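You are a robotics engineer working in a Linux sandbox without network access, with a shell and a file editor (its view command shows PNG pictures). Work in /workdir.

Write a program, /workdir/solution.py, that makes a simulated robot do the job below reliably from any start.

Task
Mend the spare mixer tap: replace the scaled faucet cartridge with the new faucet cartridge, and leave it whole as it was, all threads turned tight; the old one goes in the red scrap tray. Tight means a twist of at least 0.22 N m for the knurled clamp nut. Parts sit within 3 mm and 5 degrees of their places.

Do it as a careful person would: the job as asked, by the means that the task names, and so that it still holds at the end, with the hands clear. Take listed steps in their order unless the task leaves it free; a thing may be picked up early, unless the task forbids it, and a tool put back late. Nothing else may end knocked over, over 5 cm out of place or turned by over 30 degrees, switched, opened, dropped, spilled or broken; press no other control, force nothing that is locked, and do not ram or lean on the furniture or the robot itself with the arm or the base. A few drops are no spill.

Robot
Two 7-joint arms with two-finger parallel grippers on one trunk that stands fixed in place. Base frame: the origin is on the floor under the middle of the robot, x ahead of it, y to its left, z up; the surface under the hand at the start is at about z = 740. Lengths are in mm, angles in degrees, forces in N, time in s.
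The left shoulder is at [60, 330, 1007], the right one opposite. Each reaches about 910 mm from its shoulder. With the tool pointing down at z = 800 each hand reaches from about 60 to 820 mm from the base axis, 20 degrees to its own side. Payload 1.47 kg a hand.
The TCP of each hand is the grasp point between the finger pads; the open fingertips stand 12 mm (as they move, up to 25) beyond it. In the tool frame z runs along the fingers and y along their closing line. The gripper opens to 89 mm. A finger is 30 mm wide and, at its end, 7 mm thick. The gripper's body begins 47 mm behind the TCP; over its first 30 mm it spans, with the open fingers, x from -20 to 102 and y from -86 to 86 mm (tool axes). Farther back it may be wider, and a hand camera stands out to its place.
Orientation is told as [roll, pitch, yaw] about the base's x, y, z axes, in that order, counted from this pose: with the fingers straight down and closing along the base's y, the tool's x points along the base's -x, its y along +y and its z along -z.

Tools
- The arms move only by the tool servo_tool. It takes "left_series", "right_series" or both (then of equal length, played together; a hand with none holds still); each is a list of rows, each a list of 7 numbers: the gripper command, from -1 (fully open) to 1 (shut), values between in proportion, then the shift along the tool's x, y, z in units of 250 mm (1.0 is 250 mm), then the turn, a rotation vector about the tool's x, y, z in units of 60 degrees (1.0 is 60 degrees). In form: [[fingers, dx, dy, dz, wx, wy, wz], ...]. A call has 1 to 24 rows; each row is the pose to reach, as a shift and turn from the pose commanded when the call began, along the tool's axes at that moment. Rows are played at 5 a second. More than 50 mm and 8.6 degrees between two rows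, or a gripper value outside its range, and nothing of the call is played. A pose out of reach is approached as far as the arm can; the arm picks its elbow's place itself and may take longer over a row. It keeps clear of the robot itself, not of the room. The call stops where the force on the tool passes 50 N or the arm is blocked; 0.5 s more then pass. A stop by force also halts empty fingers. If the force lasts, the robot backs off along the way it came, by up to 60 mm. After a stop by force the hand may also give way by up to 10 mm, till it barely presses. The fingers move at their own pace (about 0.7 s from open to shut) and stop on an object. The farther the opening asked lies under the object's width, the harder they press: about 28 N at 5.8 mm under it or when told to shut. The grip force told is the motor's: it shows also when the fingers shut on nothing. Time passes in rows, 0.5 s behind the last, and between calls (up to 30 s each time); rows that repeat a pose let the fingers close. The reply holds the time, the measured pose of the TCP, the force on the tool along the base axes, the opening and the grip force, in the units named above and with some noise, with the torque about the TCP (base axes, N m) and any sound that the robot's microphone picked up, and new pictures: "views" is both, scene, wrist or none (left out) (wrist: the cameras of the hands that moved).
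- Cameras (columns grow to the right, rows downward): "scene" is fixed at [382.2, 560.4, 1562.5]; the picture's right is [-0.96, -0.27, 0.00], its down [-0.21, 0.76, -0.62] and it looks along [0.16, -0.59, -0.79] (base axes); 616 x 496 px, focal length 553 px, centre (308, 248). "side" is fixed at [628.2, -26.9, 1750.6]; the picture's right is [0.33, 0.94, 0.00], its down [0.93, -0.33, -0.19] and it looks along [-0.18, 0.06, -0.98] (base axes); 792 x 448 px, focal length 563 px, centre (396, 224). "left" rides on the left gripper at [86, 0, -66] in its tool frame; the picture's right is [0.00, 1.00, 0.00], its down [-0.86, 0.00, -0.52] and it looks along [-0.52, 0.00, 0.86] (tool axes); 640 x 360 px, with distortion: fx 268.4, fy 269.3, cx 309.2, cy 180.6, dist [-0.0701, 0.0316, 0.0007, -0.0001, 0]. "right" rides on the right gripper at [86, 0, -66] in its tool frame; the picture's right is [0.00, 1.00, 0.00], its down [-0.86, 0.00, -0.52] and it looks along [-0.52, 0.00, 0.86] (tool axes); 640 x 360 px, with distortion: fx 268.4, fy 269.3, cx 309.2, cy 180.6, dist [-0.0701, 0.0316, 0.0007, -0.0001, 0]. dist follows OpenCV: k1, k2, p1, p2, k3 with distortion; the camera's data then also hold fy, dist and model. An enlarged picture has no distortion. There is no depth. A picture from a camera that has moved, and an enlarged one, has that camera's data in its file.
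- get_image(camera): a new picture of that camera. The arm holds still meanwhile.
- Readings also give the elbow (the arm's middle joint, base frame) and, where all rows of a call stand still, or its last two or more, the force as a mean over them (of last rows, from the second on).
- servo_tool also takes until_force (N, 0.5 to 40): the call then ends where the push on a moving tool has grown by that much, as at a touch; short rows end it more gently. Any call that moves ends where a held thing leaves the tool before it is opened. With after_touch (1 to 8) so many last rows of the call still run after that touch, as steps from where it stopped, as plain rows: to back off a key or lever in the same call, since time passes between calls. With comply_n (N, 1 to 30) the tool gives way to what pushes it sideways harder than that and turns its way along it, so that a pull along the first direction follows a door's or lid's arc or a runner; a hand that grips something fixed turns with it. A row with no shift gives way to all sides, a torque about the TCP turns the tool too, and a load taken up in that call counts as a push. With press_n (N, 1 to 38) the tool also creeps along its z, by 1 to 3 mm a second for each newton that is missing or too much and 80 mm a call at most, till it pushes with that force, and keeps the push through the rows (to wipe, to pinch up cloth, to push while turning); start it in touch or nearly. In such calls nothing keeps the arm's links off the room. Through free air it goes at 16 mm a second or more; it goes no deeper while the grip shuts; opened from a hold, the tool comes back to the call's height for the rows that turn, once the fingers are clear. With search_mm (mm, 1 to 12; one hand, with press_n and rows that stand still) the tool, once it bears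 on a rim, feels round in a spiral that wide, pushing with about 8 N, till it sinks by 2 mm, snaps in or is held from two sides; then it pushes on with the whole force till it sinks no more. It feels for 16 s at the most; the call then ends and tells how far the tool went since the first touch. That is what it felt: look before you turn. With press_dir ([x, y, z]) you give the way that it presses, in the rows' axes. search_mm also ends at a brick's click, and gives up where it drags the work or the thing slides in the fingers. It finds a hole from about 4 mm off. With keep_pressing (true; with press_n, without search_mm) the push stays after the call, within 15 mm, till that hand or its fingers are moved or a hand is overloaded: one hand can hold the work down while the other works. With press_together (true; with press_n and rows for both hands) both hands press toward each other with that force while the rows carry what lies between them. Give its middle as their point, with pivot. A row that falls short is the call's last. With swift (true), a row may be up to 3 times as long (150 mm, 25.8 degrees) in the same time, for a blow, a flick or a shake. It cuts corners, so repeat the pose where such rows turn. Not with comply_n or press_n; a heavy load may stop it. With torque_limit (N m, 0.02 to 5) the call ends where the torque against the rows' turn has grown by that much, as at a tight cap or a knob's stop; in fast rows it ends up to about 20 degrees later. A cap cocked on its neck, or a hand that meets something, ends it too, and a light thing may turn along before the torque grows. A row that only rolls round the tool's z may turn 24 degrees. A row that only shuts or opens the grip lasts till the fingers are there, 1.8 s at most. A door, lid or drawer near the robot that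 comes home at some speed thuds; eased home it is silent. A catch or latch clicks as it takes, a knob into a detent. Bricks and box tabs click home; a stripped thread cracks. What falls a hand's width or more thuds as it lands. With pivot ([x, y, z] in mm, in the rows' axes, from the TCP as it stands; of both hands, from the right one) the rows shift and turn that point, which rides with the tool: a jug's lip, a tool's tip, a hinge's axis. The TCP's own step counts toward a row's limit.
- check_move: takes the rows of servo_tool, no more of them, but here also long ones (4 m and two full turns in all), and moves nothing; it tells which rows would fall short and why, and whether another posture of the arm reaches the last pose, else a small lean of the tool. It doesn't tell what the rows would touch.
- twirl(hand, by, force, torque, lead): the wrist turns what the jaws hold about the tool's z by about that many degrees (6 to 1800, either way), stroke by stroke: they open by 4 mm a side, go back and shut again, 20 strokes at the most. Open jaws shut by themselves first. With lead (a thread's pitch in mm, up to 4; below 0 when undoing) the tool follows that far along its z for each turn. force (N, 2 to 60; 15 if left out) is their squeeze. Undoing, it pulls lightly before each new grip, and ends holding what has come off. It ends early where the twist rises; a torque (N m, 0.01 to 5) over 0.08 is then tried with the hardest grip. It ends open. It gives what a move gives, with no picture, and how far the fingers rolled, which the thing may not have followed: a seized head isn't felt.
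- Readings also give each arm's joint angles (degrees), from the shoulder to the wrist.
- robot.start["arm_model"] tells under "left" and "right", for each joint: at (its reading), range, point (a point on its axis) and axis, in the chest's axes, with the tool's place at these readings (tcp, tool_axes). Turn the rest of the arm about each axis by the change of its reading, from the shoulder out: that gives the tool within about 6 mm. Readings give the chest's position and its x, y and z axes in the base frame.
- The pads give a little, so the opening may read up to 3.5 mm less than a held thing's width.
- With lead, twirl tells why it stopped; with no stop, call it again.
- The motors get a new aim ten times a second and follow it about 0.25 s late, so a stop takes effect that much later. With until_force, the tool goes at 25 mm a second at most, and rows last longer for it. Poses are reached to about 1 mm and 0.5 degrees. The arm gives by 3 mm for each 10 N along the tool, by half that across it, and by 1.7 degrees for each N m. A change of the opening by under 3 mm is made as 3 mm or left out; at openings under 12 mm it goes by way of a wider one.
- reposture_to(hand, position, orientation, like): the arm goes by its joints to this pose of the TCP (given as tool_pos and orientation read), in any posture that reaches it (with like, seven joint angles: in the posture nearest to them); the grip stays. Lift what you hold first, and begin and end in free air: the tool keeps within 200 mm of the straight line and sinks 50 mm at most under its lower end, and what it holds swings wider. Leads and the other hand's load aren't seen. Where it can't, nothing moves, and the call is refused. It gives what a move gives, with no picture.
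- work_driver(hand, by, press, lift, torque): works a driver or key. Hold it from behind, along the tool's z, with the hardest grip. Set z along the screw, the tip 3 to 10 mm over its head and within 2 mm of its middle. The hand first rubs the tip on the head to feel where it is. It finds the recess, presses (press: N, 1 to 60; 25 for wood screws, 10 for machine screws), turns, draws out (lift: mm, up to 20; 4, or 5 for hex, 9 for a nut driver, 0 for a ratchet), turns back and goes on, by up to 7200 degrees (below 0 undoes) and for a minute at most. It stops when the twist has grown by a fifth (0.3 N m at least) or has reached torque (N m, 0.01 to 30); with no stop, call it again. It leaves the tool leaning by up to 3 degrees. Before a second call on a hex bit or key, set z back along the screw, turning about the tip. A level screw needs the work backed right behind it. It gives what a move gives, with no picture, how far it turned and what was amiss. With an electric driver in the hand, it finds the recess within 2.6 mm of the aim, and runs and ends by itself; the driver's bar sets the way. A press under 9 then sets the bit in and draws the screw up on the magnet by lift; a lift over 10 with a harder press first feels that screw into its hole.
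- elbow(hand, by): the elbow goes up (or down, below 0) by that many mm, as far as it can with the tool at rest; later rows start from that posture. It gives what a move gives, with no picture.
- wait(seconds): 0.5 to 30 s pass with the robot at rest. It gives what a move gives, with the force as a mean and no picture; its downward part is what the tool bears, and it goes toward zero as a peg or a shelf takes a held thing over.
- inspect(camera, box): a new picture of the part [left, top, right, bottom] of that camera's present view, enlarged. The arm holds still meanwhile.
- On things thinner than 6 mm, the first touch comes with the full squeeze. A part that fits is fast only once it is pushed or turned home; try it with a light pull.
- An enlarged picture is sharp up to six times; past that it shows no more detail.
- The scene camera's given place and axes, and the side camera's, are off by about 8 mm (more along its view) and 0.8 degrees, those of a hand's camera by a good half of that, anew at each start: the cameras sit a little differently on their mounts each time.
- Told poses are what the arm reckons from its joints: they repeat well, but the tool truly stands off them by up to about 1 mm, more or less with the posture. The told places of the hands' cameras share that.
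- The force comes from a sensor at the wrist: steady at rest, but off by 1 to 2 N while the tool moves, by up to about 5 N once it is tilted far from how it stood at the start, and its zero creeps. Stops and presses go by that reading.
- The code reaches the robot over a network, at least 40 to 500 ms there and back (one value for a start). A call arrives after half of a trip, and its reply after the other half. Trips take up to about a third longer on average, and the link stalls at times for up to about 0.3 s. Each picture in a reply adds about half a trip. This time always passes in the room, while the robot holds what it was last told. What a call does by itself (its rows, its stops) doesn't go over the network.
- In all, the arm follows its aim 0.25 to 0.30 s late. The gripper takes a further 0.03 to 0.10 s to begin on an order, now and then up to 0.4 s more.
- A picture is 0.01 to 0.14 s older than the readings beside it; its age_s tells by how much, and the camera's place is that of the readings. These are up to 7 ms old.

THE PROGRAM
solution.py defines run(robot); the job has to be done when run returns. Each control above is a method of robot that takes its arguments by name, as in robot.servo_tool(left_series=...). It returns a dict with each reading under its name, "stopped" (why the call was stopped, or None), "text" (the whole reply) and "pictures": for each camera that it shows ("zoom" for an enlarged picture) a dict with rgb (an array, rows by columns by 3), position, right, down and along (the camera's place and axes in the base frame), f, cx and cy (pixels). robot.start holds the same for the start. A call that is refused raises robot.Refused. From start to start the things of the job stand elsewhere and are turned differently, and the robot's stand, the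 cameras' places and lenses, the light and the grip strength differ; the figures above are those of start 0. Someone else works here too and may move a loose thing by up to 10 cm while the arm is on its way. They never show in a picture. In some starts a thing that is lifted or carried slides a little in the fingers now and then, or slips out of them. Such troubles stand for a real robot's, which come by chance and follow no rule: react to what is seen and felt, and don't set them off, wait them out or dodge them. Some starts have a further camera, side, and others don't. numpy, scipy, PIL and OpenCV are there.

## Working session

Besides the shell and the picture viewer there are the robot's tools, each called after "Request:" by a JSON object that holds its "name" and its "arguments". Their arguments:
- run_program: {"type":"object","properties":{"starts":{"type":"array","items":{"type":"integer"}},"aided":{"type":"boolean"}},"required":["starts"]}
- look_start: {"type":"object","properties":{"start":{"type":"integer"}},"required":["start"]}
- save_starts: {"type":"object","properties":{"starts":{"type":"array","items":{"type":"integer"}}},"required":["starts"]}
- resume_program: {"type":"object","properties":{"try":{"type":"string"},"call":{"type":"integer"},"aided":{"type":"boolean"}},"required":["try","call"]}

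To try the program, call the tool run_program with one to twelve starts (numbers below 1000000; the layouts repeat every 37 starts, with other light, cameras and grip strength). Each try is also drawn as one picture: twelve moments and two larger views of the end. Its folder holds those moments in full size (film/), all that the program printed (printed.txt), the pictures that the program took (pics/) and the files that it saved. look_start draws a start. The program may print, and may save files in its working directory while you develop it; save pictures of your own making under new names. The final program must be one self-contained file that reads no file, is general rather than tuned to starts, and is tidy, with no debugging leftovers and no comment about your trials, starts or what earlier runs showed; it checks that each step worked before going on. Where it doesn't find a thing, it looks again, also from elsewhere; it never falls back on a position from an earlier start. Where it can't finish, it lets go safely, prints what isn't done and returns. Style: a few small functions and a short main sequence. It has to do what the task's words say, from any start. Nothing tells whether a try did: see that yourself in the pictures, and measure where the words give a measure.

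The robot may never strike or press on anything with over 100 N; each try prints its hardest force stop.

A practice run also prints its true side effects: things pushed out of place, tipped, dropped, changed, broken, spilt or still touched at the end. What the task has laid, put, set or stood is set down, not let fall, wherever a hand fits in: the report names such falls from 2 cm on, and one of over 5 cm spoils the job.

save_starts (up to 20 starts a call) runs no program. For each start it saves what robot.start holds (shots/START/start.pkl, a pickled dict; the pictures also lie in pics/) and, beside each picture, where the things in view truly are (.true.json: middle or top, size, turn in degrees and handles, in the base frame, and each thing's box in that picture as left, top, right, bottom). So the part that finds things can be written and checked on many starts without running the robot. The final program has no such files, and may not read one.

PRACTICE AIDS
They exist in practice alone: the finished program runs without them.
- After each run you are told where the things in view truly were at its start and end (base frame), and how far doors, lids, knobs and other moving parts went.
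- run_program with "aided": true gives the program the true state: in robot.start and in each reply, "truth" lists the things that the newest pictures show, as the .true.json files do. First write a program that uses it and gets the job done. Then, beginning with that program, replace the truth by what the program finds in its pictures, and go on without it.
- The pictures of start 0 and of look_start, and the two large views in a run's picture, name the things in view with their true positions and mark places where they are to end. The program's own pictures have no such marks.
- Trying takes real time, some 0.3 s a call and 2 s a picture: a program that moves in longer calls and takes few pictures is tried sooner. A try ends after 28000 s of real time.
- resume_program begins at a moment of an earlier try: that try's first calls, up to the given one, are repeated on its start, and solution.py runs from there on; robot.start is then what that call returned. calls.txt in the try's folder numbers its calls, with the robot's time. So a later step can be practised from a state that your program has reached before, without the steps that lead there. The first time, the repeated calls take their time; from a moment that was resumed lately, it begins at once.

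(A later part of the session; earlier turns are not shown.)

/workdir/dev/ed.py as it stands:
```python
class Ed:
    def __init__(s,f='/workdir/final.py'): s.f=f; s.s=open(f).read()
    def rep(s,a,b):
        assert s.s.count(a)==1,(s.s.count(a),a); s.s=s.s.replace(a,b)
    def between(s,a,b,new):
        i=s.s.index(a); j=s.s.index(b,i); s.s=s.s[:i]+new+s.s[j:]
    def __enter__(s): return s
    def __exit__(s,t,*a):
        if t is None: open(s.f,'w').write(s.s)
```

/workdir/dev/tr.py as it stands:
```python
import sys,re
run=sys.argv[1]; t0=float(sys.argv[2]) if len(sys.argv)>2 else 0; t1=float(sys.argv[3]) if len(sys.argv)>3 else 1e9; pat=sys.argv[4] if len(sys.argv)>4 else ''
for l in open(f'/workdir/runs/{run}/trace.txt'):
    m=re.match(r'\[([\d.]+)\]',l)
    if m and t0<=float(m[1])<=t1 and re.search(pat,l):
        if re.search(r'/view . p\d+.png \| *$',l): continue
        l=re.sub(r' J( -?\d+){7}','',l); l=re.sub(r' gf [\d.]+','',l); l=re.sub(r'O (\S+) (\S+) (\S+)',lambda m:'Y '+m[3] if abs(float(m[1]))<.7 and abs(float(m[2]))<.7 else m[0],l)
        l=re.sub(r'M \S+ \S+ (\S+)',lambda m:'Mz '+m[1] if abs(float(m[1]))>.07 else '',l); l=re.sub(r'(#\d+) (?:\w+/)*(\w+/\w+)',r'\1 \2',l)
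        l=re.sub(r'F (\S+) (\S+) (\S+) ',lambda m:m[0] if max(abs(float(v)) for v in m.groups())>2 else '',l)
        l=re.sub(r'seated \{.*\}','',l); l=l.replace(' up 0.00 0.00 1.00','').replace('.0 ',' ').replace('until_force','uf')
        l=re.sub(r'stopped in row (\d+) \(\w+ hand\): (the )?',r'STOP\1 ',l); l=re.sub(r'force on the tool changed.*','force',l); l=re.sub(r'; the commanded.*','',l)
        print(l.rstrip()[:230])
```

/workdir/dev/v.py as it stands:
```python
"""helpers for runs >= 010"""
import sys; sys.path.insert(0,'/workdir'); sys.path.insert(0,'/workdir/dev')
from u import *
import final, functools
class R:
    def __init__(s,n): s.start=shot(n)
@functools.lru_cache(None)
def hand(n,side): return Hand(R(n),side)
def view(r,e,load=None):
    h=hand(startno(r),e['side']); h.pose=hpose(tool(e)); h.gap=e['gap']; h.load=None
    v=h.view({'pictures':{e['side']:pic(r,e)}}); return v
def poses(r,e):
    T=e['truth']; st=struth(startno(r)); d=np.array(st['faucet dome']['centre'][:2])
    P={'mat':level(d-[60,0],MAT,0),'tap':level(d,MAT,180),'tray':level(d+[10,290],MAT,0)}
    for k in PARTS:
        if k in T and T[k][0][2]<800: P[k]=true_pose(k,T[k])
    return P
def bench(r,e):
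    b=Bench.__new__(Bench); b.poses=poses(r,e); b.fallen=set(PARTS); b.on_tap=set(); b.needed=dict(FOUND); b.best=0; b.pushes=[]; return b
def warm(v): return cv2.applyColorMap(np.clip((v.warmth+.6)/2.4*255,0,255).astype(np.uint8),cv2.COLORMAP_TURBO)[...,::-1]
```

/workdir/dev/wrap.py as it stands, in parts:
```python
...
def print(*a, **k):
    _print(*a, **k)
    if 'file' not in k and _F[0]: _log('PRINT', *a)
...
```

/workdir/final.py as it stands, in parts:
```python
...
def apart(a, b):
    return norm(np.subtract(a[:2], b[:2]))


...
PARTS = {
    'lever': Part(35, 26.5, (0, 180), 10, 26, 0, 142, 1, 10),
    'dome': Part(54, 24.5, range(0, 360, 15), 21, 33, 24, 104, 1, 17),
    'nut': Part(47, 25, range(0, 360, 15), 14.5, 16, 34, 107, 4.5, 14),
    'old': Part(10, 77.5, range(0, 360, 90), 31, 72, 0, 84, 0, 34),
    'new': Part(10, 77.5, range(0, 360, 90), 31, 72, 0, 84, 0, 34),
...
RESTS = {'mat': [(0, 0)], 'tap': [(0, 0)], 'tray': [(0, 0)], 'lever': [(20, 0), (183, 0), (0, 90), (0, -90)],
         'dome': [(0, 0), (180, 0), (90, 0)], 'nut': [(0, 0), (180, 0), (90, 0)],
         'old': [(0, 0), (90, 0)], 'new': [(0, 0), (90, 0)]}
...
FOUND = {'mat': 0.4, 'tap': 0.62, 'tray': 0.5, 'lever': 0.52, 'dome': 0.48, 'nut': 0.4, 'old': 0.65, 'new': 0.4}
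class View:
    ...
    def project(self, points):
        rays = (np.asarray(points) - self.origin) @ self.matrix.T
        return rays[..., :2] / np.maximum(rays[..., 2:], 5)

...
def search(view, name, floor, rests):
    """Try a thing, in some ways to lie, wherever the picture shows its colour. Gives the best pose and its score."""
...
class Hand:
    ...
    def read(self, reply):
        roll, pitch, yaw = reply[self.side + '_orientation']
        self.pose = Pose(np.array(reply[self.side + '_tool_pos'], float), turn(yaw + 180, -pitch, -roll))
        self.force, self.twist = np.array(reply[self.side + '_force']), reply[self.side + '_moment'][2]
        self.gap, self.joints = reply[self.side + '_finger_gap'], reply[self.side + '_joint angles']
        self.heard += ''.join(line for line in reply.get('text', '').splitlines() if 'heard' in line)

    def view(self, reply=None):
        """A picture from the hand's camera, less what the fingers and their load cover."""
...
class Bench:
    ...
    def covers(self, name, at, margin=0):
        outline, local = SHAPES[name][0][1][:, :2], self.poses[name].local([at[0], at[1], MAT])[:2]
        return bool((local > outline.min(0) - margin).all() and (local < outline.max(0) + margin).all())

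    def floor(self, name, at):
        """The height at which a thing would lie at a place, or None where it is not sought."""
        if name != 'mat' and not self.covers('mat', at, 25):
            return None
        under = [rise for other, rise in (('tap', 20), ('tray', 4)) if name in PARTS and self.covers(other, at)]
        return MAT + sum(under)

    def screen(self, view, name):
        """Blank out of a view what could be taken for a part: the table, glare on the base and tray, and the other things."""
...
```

View /workdir/tmp/m.png

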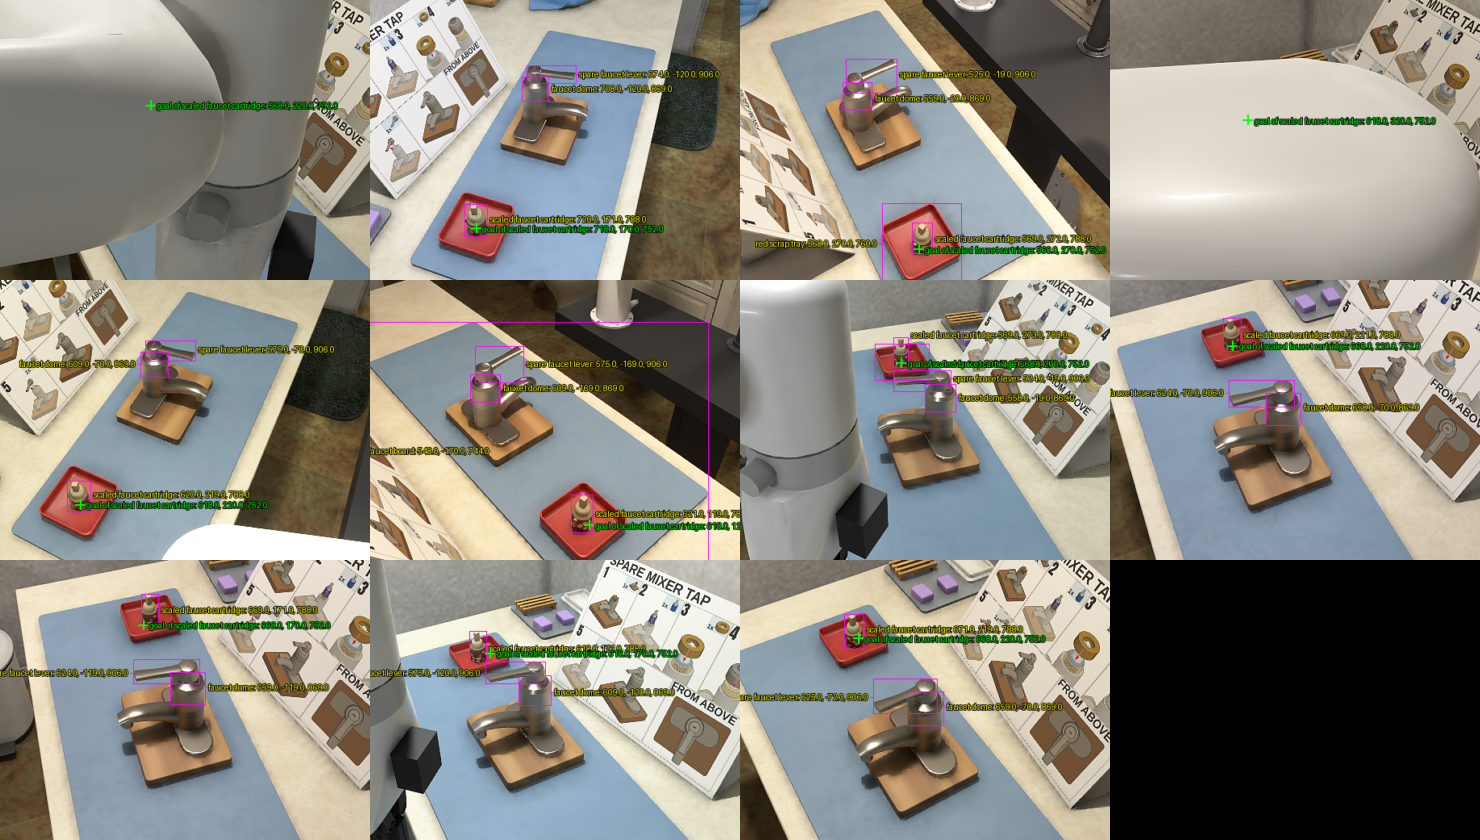

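```bash
cd /workdir && python dev/tr.py 014_start31 235 300 | cut -c1-190; python dev/tr.py 014_start31 430 600 'spot tap|tighten|set_on|press|STOP' | cut -c1-190; cat runs/014_start30/printed.txt;  python dev/tr.py 014_start30 0 700 'PRINT|> spot (old|new|nut|dome|lever)|turned' | cut -c1-160; for f in runs/01[123]_start*/trace.txt; do echo $(basename $(dirname $f)) $(grep -o ' new:\S* \S* 86[789].0 y\S*' $f | awk '{print $NF}' | uniq | tr '\n' ' ') '|' $(grep -o ' tap:\S* \S* \S* y\S*' $f | awk '{print $NF}' | uniq | tr '\n' ' '); done
```

```text
[235.8] #131 pick_up/move l 2  P 544.8 95.3 826.4 Y 46.7  gap 35.9 |
[236.9] #132 pick_up/move l 2  P 545.2 94.3 824.8 Y 46.2  gap 35.9 |
[238.1] #133 shut/jaws l 1  P 545.1 94.1 824.8 Y 46.2  gap 10.1 |
[239.3] #134 open_for/jaws l 1  P 545.1 94.1 824.7 Y 46.4  gap 35.9 |
[240.8] #135 grip/stroke l 4  P 545.1 93.8 825.6 Y 136.6  gap 35.9 |
[242.0] #136 shut/jaws l 1  P 545.1 93.8 825.7 Y 136.5 F 0 0.8 2.2  gap 10.1 |
[243.8] #137 rise/move l 6  P 544.6 94.4 968.9 Y 136.5  gap 10.1 |
[245.7] #138 travel/stroke l 6  P 544.4 93.9 969.4 Y 4  gap 10.1 |
[247.7] #139 travel/move l 7  P 679.7 220.6 970 Y 20  gap 10.1 |
[247.7]   > spot tray True p16 669.7 220.2 748 yaw -1 s0.62
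[248.9] #141 travel/move l 2  P 668.8 220 969.9 Y 20  gap 10.1 |
[250.4] #142 travel/move l 4  P 670 219.8 899.7 Y 19.5  gap 10.1 |
[255.0] #143 put_down/feel l 22 uf=4 P 669.9 220.5 829.7 Y 19.5  gap 10.1 |  STOP20 force
[256.0] #144 open_for/jaws l 1  P 669.9 220.5 829.6 Y 19.5  gap 35.9 |
[257.8] #145 travel/move l 6  P 670.2 220.1 970.6 Y 19.7  gap 35.9 |
[257.8]   > spot old True p17 668.5 216 752 yaw 14.3 s0.75
[263.1] #147 park/move l 15  P 299.5 419.3 1020.5 Y 45  gap 35.9 |
[265.1] #148 travel/unfold r 0  P 608.1 -215.5 1049.5 Y -18.2  gap 35.9 |
[266.6] #149 travel/move r 4  P 627 -214.1 970.4 Y -18.3  gap 35.9 |
[266.6]   > spot new True p18 620.4 -211.1 748 yaw 0 s0.53
[268.0] #151 travel/move r 3  P 620.1 -211.1 908.3 Y -18.3  gap 35.9 |
[269.5] #153 rise/move r 3  P 620.4 -211.1 969.9 Y -18.3  gap 35.9 |
[271.1] #154 travel/stroke r 5  P 620.4 -210.9 970 Y -118.2  gap 35.9 |
[272.4] #155 travel/move r 3  P 620 -211.5 907.9 Y -118  gap 35.9 |
[272.4]   > find_lug 616.5 -210.4 748 yaw 8.0
[273.9] #157 rise/move r 3  P 620.7 -211.4 970.3 Y -118  gap 35.9 |
[276.1] #158 travel/move r 8  P 615.7 -209.7 970 Y -81.8  gap 35.9 |
[277.7] #159 travel/move r 5  P 616.1 -210.4 870.3 Y -81.8  gap 35.9 |
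[277.7]   > verify new p21 617.2 -210.2 748 yaw 8.0
[280.9] #161 pick_up/feel r 12 uf=5 P 617.1 -210.9 824.9 Y -81.8  gap 35.9 |
[280.9]   > verify new p22 617.2 -208.4 748 yaw 8.0
[282.2] #163 pick_up/move r 2  P 617.7 -208.5 825.9 Y -82.3  gap 35.9 |
[283.4] #164 shut/jaws r 1  P 617.7 -208.6 825.7 Y -82.3  gap 10.1 |
[284.4] #165 open_for/jaws r 1  P 617.7 -208.5 825.7 Y -82.3  gap 35.9 |
[285.8] #166 grip/stroke r 4  P 617.7 -208.2 825.4 Y -172.4  gap 35.9 |
[287.1] #167 shut/jaws r 1  P 617.9 -208.8 825.3 Y -172.3  gap 10.1 |
[288.9] #168 rise/move r 6  P 617.3 -208 971 Y -172.3  gap 10.1 |
[290.7] #169 travel/move r 6  P 658 -69.2 969.4 Y -179.7  gap 10.1 |
[294.8] #170 set_on/feel r 18 uf=4 P 658 -69.6 909.4 Y -179.7  gap 10.1 |  STOP18 force
[295.8] #171 open_for/jaws r 1  P 658.1 -69.9 909.3 Y -179.7  gap 35.9 |
[297.0] #172 rise/move r 3  P 658.1 -69.8 969.9 Y -179.7  gap 35.9 |
[299.4] #173 travel/stroke r 8  P 658.9 -70 970.4 Y -6.8  gap 35.9 |
[299.4]   > spot tap True p23 659.3 -68.8 748 yaw 180 s0.95
[430.9]   > spot tap True p39 659.1 -69 748 yaw 180 s0.96
[448.3] #261 screw_on/stroke r 13 press_n=4 P 658.2 -69.3 883.8 Y 53.5 F -3.5 0.2 3.2  gap 47.7 |
[487.2] #278 screw_on/tighten r 4  P 659.1 -69.6 879.5 Y 161.8  gap 47.2 |
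[488.7] #279 screw_on/tighten r 4  P 659.1 -69.7 879.4 Y 159.3 Mz 0.20 gap 47.2 |
[490.1] #280 screw_on/tighten r 4  P 659 -69.7 879.4 Y 157 Mz 0.38 gap 47.2 |
[491.5] #281 screw_on/tighten r 4  P 659 -69.7 879.3 Y 154.8 Mz 0.43 gap 47.2 |
[496.4]   > spot tap True p40 659.3 -70.2 748 yaw 179.5 s0.96
[519.5] #299 rise/move r 8  P 531.2 -230.8 969.6 Y -17.5  gap 54 |
[521.8] #300 travel/move r 8  P 658.7 -69.6 970.1 Y -6.5  gap 54 |
[527.0] #301 set_on/feel r 24 uf=4 P 658.7 -69.4 878.2 Y -6.5  gap 54 |  STOP23 force
[528.0] #302 open_for/jaws r 1  P 658.2 -69.1 877.8 Y -6.5  gap 80.4 |
[529.4]   > spot tap True p44 659.8 -69.5 748 yaw 179.8 s0.96
[538.9] #308 press_home/press r 10 press_n=26 P 659.8 -68.1 910.2 O 0 -0.8 -0.4 F -6.9 -2.9 25.8  gap 22.9 |  heard: snap
[540.5] #309 press_home/back_off r 2  P 658.1 -69.1 915 Y -0.3  gap 24.4 |
[541.7]   > spot tap True p45 659.4 -69.1 748 yaw 179.8 s0.95
[562.9] #324 rise/move r 7  P 610.6 -365.1 970.3 Y -33.5  gap 34.9 |
[565.7] #325 travel/move r 11  P 658.5 -69.4 969.8 Y -0.3  gap 34.9 |
[568.8] #326 set_on/feel r 16 uf=4 P 657.8 -69 928.3 Y -0.3  gap 34.9 |  STOP13 force
[570.5] #327 set_on/press r 5 press_n=8 P 657.4 -69.2 920.2 Y -0.3 F -2.7 0.5 0.4  gap 34.9 |
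[571.7] #328 open_for/jaws r 1  P 657.8 -69.7 919.3 Y -0.3  gap 60.9 |
[573.0]   > spot tap True p49 659.5 -68.8 748 yaw 179.8 s0.95
[581.0] #334 press_home/press r 10 press_n=26 P 659 -69.2 940.1 Y -0.3 F -6.7 -4 26  gap 0 |  heard: snap
[582.0] #335 press_home/back_off r 2  P 657.6 -69.1 945.4 Y -0.2  gap 0 |
[583.2]   > spot tap True p50 660 -68.9 748 yaw 179.8 s0.95
scrap old: the fingers are empty
fit new: the fingers are empty
fit new: the fingers are empty
[0.0]   > spot new True p-1 644.1 -276.5 748 yaw 0 s0.63
[40.3]   > spot lever True p2 656.8 -474.1 754 yaw 136.9 up -0.34 0.00 0.94 s0.88
[80.8]   > spot dome True p4 549.3 -329.9 748 yaw -120.1 s0.77
[163.8]   > spot nut True p6 709.4 -370.4 748 yaw -123.4 s0.72
[184.9] PRINT scrap old: the fingers are empty
[219.7]   > spot old True p9 570.3 69.2 748 yaw 92.1 s0.90
[219.7]   > spot old True p10 570.3 69.2 748 yaw 89.6 s0.90
[228.0]   > spot old True p11 566.3 73.2 748 yaw 105.6 s0.65
[265.6]   > spot old True p18 706.3 172.3 752 yaw 44.6 s0.74
[275.7]   > spot new True p19 649.1 -274.5 748 yaw 0 s0.60
[302.4] PRINT fit new: the fingers are empty
[304.7]   > spot new True p24 667.5 -239.5 765.5 yaw -90 up -1.00 0.00 0.00 s0.66
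[307.5]   > spot new True p25 668.4 -240.7 765.5 yaw -90 up -1.00 0.00 0.00 s0.72
[314.7]   > turned_over new False 670.6 -242.3 765.5 yaw -90.5 up -1.00 0.00 0.00
[339.5]   > spot new True p28 604.9 53.9 765.5 yaw -173.5 up -1.00 0.00 0.00 s0.83
[339.5]   > spot new True p29 604.9 53.9 765.5 yaw -173.5 up -1.00 0.00 0.00 s0.84
[345.8]   > turned_over new False 609.7 52.4 765.5 yaw -173.5 up -1.00 0.00 0.00
[365.4] PRINT fit new: the fingers are empty
[368.6]   > spot new True p32 645.7 21.4 765.5 yaw -164.5 up -1.00 -0.00 0.00 s0.70
[371.0]   > spot new True p33 648.3 22.8 765.5 yaw -164.5 up -1.00 -0.00 0.00 s0.82
[376.7]   > turned_over new False 654.5 21 765.5 yaw -165.5 up -1.00 -0.00 0.00
[467.1]   > spot new True p36 585.4 50.1 748 yaw -87.8 s0.42
[476.9]   > spot new True p37 589.8 47.2 748 yaw -87.8 s0.68
[482.6]   > turned_over new False 590.8 48.1 748 yaw -179.6
[517.7]   > spot nut True p42 708.9 -370.3 748 yaw -123.4 s0.71
[616.4]   > spot dome True p47 549.5 -330.2 748 yaw -120.1 s0.77
011_start0 y-90 |
011_start1 y-90 y-91 | y-90
011_start10 y-90 y-87 y-91 y-90 y-91 |
011_start12 |
011_start13 y-90 | y-90
011_start14 |
011_start15 |
011_start16 y-90 | y-90
011_start17 y-90 | y-90
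011_start19 | y-90
011_start3 y-90 | y-90
011_start7 y-90 y-88 y-90 y-87 y-90 y-86 y-90 y-91 | y-90
012_start11 |
012_start12 |
012_start14 |
012_start15 |
012_start19 | y-90
012_start2 |
012_start4 |
012_start5 | y-90 y-85 y-80
012_start6 | y-90
012_start7 y-90 |
012_start8 | y-90
012_start9 |
013_start0 y-91 |
013_start1 y-89 |
013_start13 y-90 | y-90
013_start15 y-90 | y-90
013_start17 y-90 | y-90
013_start2 y-89 y-90 y-92 y-95 | y-91 y-92
013_start3 y-90 y-89 y-90 | y-90
013_start4 | y-90
013_start5 y-90 | y-90
013_start6 |
013_start7 |
013_start9 |
```

```bash
cd /workdir && python dev/tr.py 011_start7 0 900 ' new:' | cut -c1-220 | tail -14; echo; python dev/tr.py 011_start10 0 900 ' new:' | cut -c1-220 | tail -9; echo; python dev/tr.py 013_start2 250 900 ' new:' | cut -c1-220 | tail -9; grep -h "new faucet cartridge middle" -o runs/*/printed.txt | head -1
```

```text
[433.6] #225 travel/move r 8  P 500.5 -299.1 969.6 Y -25.6  gap 10.1 |  new:500 -297 924 y-26 t1
[435.0] #226 travel/move r 4  P 500.5 -298.1 895.5 Y -26.1  gap 10.1 |  new:500 -296 850 y-26 t2
[439.4] #227 put_down/feel r 22 uf=4 P 500.2 -298.7 830 Y -26.1  gap 10.1 |  new:500 -297 784 y-26 t1 STOP19 force
[440.7] #228 open_for/jaws r 1  P 500.2 -298.7 829.9 Y -26.1  gap 36 |  new:499 -296 784 y-26 t0
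[465.4] #249 shut/jaws r 1  P 499.4 -295.6 825.1 Y -26  gap 10.1 |  new:499 -295 784 y-26 t1
[467.3] #250 rise/move r 6  P 499.2 -295.2 970.8 Y -26  gap 10.1 |  new:500 -294 930 y-26 t0
[469.1] #251 unfold/swing_to r 0  P 582.7 -128.8 1050.1 Y -8.9  gap 10.1 |  new:583 -128 1009 y-9 t1
[470.6] #252 travel/stroke r 4  P 583.1 -129.3 1050.5 Y -89.7  gap 10.1 |  new:584 -130 1009 y-90 t0
[472.0] #253 travel/move r 4  P 607.9 -119 969.9 Y -90  gap 10.1 |  new:609 -120 928 y-90 t1
[476.3] #254 set_on/feel r 18 uf=4 P 609.1 -118.1 909.5 Y -90  gap 10.1 |  new:610 -119 868 y-90 t0 STOP18 force
[477.5] #255 open_for/jaws r 1  P 608.5 -119.1 909.4 Y -90  gap 36 |  new:609 -119 868 y-90 t0
[486.4] #261 feel_top/feel r 12 uf=4 P 608.8 -118.9 929.5 Y 0.1  gap 0 |  new:610 -119 868 y-90 t0 STOP12 force
[510.2] #274 set_on/feel r 24 uf=4 P 608.6 -119.2 886 Y -8.9  gap 47.2 |  new:609 -120 868 y-91 t0 nut:609 -120 869 y21 t4 STOP22 force
[667.7] #360 press_home/press r 10 press_n=26 P 610.1 -119.5 941.1 Y -0.3 F -9.8 -5 26.3  gap 0 |  new:610 -120 868 y-91 t0 lever:575 -119 906 y-91 t0 tap:574 -119 807 y-90 t0 heard: snap

[297.4] #165 shut/jaws l 1  P 524.5 -155.9 825.4 Y 75.4  gap 9.9 |  new:524 -158 784 y164 t0
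[303.3] #169 rise/move l 6  P 523.7 -156.4 970.3 Y 165.6  gap 9.9 |  new:524 -158 928 y165 t0
[304.8] #170 travel/stroke l 4  P 524.2 -156.5 970 Y -109.9  gap 9.9 |  new:526 -156 928 y-111 t0
[307.3] #171 travel/move l 9  P 658.1 31.7 969.9 Y -90  gap 9.9 |  new:659 32 928 y-91 t0
[311.5] #172 set_on/feel l 18 uf=4 P 658 29.9 910.1 Y -90  gap 9.9 |  new:659 31 868 y-91 t0 STOP18 force
[313.0] #173 open_for/jaws l 1  P 657.4 30.8 909.9 Y -90  gap 36.1 |  new:659 30 868 y-91 t0
[348.9] #194 set_on/feel l 24 uf=4 P 656.4 30.2 885 Y 2.9  gap 47.1 |  new:660 30 868 y-90 t0 nut:658 30 868 y33 t0 STOP22 force
[392.5] #215 screw_on/stroke l 13 torque_limit=0.5 P 657 30.1 881.2 Y 3.2  gap 47.1 |  new:660 31 868 y-90 t0 nut:658 30 864 y-147 t0
[511.1] #282 press_home/press l 10 press_n=26 P 658.5 31.1 940.3 Y 0.5 F -7.5 4.4 26.8  gap 0 |  new:660 30 868 y-91 t0 lever:624 30 906 y-91 t0 old:669 318 788 y-151 t0 heard: snap

[467.6] #248 feel_top/feel r 21 uf=4 P 607.8 -120.3 908.9 Y -1.5  gap 33.9 |  new:606 -121 868 y-92 t0 STOP18 force
[469.0] #249 travel/move r 3  P 608.2 -119.4 969.7 Y -9  gap 33.9 |  new:605 -121 868 y-92 t0
[475.4] #252 feel_top/feel r 21 uf=4 P 608.4 -120.2 908.8 Y -1.5  gap 33.9 |  new:606 -121 868 y-92 t0 STOP18 force
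[476.8] #253 travel/move r 3  P 607.7 -120.6 970.4 Y -9  gap 33.9 |  new:605 -121 868 y-92 t0
[483.2] #256 feel_top/feel r 21 uf=4 P 603.5 -122.2 909 Y -1.8  gap 33.9 |  new:606 -121 868 y-92 t0 STOP18 force
[484.4] #257 take_off/back_off r 2  P 603.2 -122.4 912.6 Y -1.8  gap 33.9 |  new:605 -121 868 y-92 t0
[489.4] #260 shut/jaws r 1  P 603.3 -122.1 893.2 Y -1.8  gap 48 |  new:605 -122 868 y-92 t0 nut:605 -122 876 y-88 t179
[500.8] #266 rise/move r 3  P 603.1 -122.1 969.7 Y -91.7  gap 17.9 |  new:605 -122 868 y-95 t0 nut:604 -122 876 y-103 t180 STOP3 held thing left the tool
[871.2] #446 press_home/press r 10 press_n=26 P 605.8 -121.2 910.3 Y -1.5 F -8.1 -2.7 27  gap 21.6 |  new:606 -122 868 y-95 t0 dome:604 -121 869 y81 t0 heard: snap
```

```bash
cd /workdir && cat > dev/moves.py <<'E'
import sys,re,glob
import numpy as np
for f in sorted(glob.glob('/workdir/runs/01*_start*/trace.txt')):
    L=open(f).read().split('\n'); last={}; mat=None
    for i,l in enumerate(L):
        m=re.search(r'> (?:spot (\w+) True|verify (\w+)) p\S+ (\S+) (\S+) (\S+) yaw',l)
        if m:
            n=m[1] or m[2]; p=np.array([float(m[3]),float(m[4])])
            if n=='tap' and mat is None: mat=p-[60,0]
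            if n in last and np.linalg.norm(p-last[n][0])>25 and n!='mat':
                between=L[last[n][1]:i]
                if not any(re.search(r'shut/jaws|push_clear|DROPPED|SHOVED|fingers are empty',k) for k in between):
                    print(f.split('/')[-2],l.split()[0],n,(last[n][0]-mat).round(),(p-mat).round(),round(np.linalg.norm(p-last[n][0])),[k.split('PRINT')[1] for k in between if 'PRINT' in k][:2])
            last[n]=p,i
E
python dev/moves.py; python - <<'E'
import json,glob,numpy as np
for f in sorted(glob.glob('/workdir/runs/00[78]_start*/log.json')):
    L=json.load(open(f)); prev={}
    for e in L:
        T=e.get('truth') or {}
        if isinstance(T,dict):
            for k,v in T.items():
                p=np.array(v[0] if isinstance(v,list) else v.get('centre',[0,0,0]),float)
                if k in prev and p[2]<790 and prev[k][2]<790 and abs(p[2]-prev[k][2])<1.5 and np.linalg.norm(p-prev[k])>25 and 'tap' in T: print(f.split('/')[-2],k,(prev[k]-T['tap'][0]+[25,0,0])[:2],(p-T['tap'][0]+[25,0,0])[:2])
                prev[k]=p
E
```

```text
010_start0 [315.4] nut [  87. -207.] [  30. -130.] 96 [' fit nut: it is not where it was']
010_start13 [428.3] dome [  61. -283.] [  82. -213.] 73 [' fit dome: it is not where it was']
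010_start7 [593.2] dome [-43.  68.] [-16. -40.] 112 []
010_start7 [742.4] tap [  8. 129.] [ 60. -60.] 195 []
010_start7 [753.4] tap [ 60. -60.] [ 40. -27.] 39 []
010_start7 [755.0] tap [ 40. -27.] [58.  1.] 34 []
010_start7 [774.9] lever [-17.  37.] [ 13. -40.] 83 []
010_start7 [847.4] lever [ 13. -40.] [-19.  38.] 84 [' fit lever: cannot see the lever', ' fit lever: it is not on the tap']
010_start7 [857.6] lever [-19.  38.] [ 13. -44.] 88 []
010_start7 [929.1] lever [ 13. -44.] [-13.  77.] 124 [' fit lever: cannot see the lever', ' fit lever: it is not on the tap']
010_start7 [939.6] lever [-13.  77.] [ 13. -42.] 122 []
011_start15 [293.3] old [-86. 172.] [-137.  191.] 54 [' _right old: it is not where it was']
012_start11 [233.8] lever [-127. -163.] [ -34. -208.] 103 []
012_start14 [166.8] dome [-75. 318.] [-55. -49.] 367 [' SPOILT dome']
012_start14 [173.9] dome [-55. -49.] [-62. 328.] 376 []
012_start14 [230.4] dome [-52. -48.] [-46. 255.] 303 []
012_start2 [48.4] lever [-27.  38.] [ 11. -34.] 82 []
012_start4 [122.6] lever [ 42. 254.] [134. 201.] 106 []
012_start4 [148.7] lever [134. 201.] [-30.  38.] 231 [' remove lever: cannot see the lever', ' remove lever: it is not on the tap']
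012_start4 [228.9] lever [-30.  38.] [ 48. 255.] 231 []
012_start4 [242.2] lever [ 48. 255.] [132. 200.] 100 []
012_start4 [266.5] lever [132. 200.] [-29.  38.] 228 [' remove lever: cannot see the lever', ' remove lever: it is not on the tap']
012_start4 [287.2] lever [-29.  38.] [-28. -81.] 119 []
012_start4 [350.7] lever [-28. -81.] [ 45. 250.] 338 []
012_start4 [363.3] lever [ 45. 250.] [134. 203.] 101 []
012_start4 [422.8] dome [ -1. -58.] [-49. -39.] 52 []
012_start4 [460.7] dome [-49. -39.] [-11. -82.] 57 []
012_start4 [481.3] dome [-11. -82.] [ 48. 269.] 355 []
012_start4 [503.6] dome [ 48. 269.] [-56.  52.] 241 [' remove dome: cannot see the dome', ' remove dome: it is not on the tap']
012_start4 [553.4] dome [-56.  52.] [-11. -80.] 139 []
012_start4 [566.3] dome [-11. -80.] [ 44. 271.] 354 []
012_start4 [588.9] dome [ 44. 271.] [-56.  65.] 229 [' remove dome: cannot see the dome', ' remove dome: it is not on the tap']
012_start4 [599.9] dome [-56.  65.] [ -8. -64.] 138 []
012_start4 [645.0] dome [ -8. -64.] [ 47. 270.] 338 []
012_start4 [811.1] nut [ 70. 269.] [ 6. 76.] 203 [' remove nut: cannot see the nut', ' remove nut: it is not on the tap']
012_start5 [455.0] dome [ -5. -22.] [ 77. 284.] 317 []
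012_start6 [452.0] dome [ -70. -185.] [ -13. -196.] 58 [' _right dome: it is not where it was']
013_start1 [58.0] lever [-95. -80.] [   2. -124.] 106 []
013_start13 [58.9] lever [ -90. -156.] [  18. -164.] 108 []
013_start17 [668.5] lever [ -79. -103.] [ -15. -134.] 71 []
013_start2 [45.7] lever [ 12. -33.] [-93. 128.] 193 []
013_start4 [193.9] nut [131. -35.] [ 59. 288.] 331 []
013_start4 [231.9] nut [ 59. 288.] [150. -38.] 338 [' remove nut: cannot see the nut', ' remove nut: it is not on the tap']
013_start4 [261.4] nut [150. -38.] [ 70. 273.] 321 []
013_start4 [298.9] nut [ 70. 273.] [142. -28.] 309 [' remove nut: cannot see the nut', ' remove nut: it is not on the tap']
013_start4 [328.2] nut [142. -28.] [ 71. 273.] 309 []
013_start4 [371.1] nut [ 71. 273.] [143. -26.] 308 [' remove nut: cannot see the nut', ' remove nut: it is not on the tap']
013_start4 [400.4] nut [143. -26.] [ 70. 273.] 308 []
013_start4 [441.2] nut [ 70. 273.] [140. -48.] 329 [' remove nut: cannot see the nut', ' remove nut: it is not on the tap']
013_start4 [469.3] nut [140. -48.] [ 70. 272.] 328 []
013_start7 [299.5] lever [ 14. -35.] [ 36. 277.] 313 []
013_start9 [57.9] lever [  60. -176.] [ -54. -138.] 119 []
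014_start25 [438.6] dome [  -8. -330.] [  50. -278.] 77 [' fit dome: it is not where it was']
014_start31 [321.8] nut [  86. -220.] [  24. -175.] 77 [' fit nut: it is not where it was']
008_start10 nut [ 32. 166.] [126. 151.]
008_start11 nut [-101.  223.] [-22. 201.]
008_start18 lever [-95. 124.] [-55. 116.]
008_start6 new [ 115. -194.] [-104. -221.]
```

```bash
cd /workdir && cp final.py dev/final_run014.py && cat > tmp/e5.py <<'E'
import sys; sys.path.insert(0,'/workdir/dev')
from ed import Ed
with Ed() as e:
    e.rep('''        view.seen *= mat & ~(base & view.glaring)
        for colour in ('metal', 'wall'):
            view.maps[colour][tray & (view.redness > 0.4)] = -(colour == 'metal')
''','''        view.seen *= mat & ~((base | tray) & view.glaring)
''')
E
python tmp/e5.py; cd dev; cat > v11.py <<'E'
from v import *
import glob
# false fits with the part absent: views in which the tray shows
out={k:[] for k in PARTS}
for r in sorted(glob.glob('/workdir/runs/013_start*')):
    L=log(r)
    for i,e in enumerate(L):
        if 'tray' not in e['truth']: continue
        b=bench(r,e); v0=view(r,e); c=v0.project(b.poses['tray'].at)
        if not(60<c[0]<580 and 60<c[1]<260) or e['pos'][2]<900 or i%2: continue
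        for name in('lever','dome','nut','old','new'):
            if name in b.poses and apart(b.poses[name].at,b.poses['tray'].at)<140: continue
            v=view(r,e); b.screen(v,name)
            p,s=search(v,name,lambda at:b.floor(name,at) if b.covers('tray',at,10) else None,RESTS[name])
            if p: out[name].append((round(s,2),r[-7:],i))
for k,o in out.items(): print(k,FOUND[k],len(o),sorted(o)[::-1][:6])
E
python v11.py
```

```text
lever 0.52 68 [(np.float64(0.21), 'start15', 14), (np.float64(0.2), '_start2', 14), (np.float64(0.18), '_start6', 14), (np.float64(0.17), '_start9', 94), (np.float64(0.17), '_start0', 10), (np.float64(0.16), '_start9', 14)]
dome 0.48 66 [(np.float64(0.23), 'start15', 14), (np.float64(0.22), '_start2', 14), (np.float64(0.19), '_start9', 14), (np.float64(0.16), '_start9', 94), (np.float64(0.13), '_start9', 70), (np.float64(0.12), '_start4', 6)]
nut 0.4 0 []
old 0.65 68 [(np.float64(0.57), '_start2', 14), (np.float64(0.45), 'start15', 14), (np.float64(0.43), '_start9', 14), (np.float64(0.34), '_start7', 72), (np.float64(0.33), '_start7', 60), (np.float64(0.31), '_start7', 34)]
new 0.4 0 []
```

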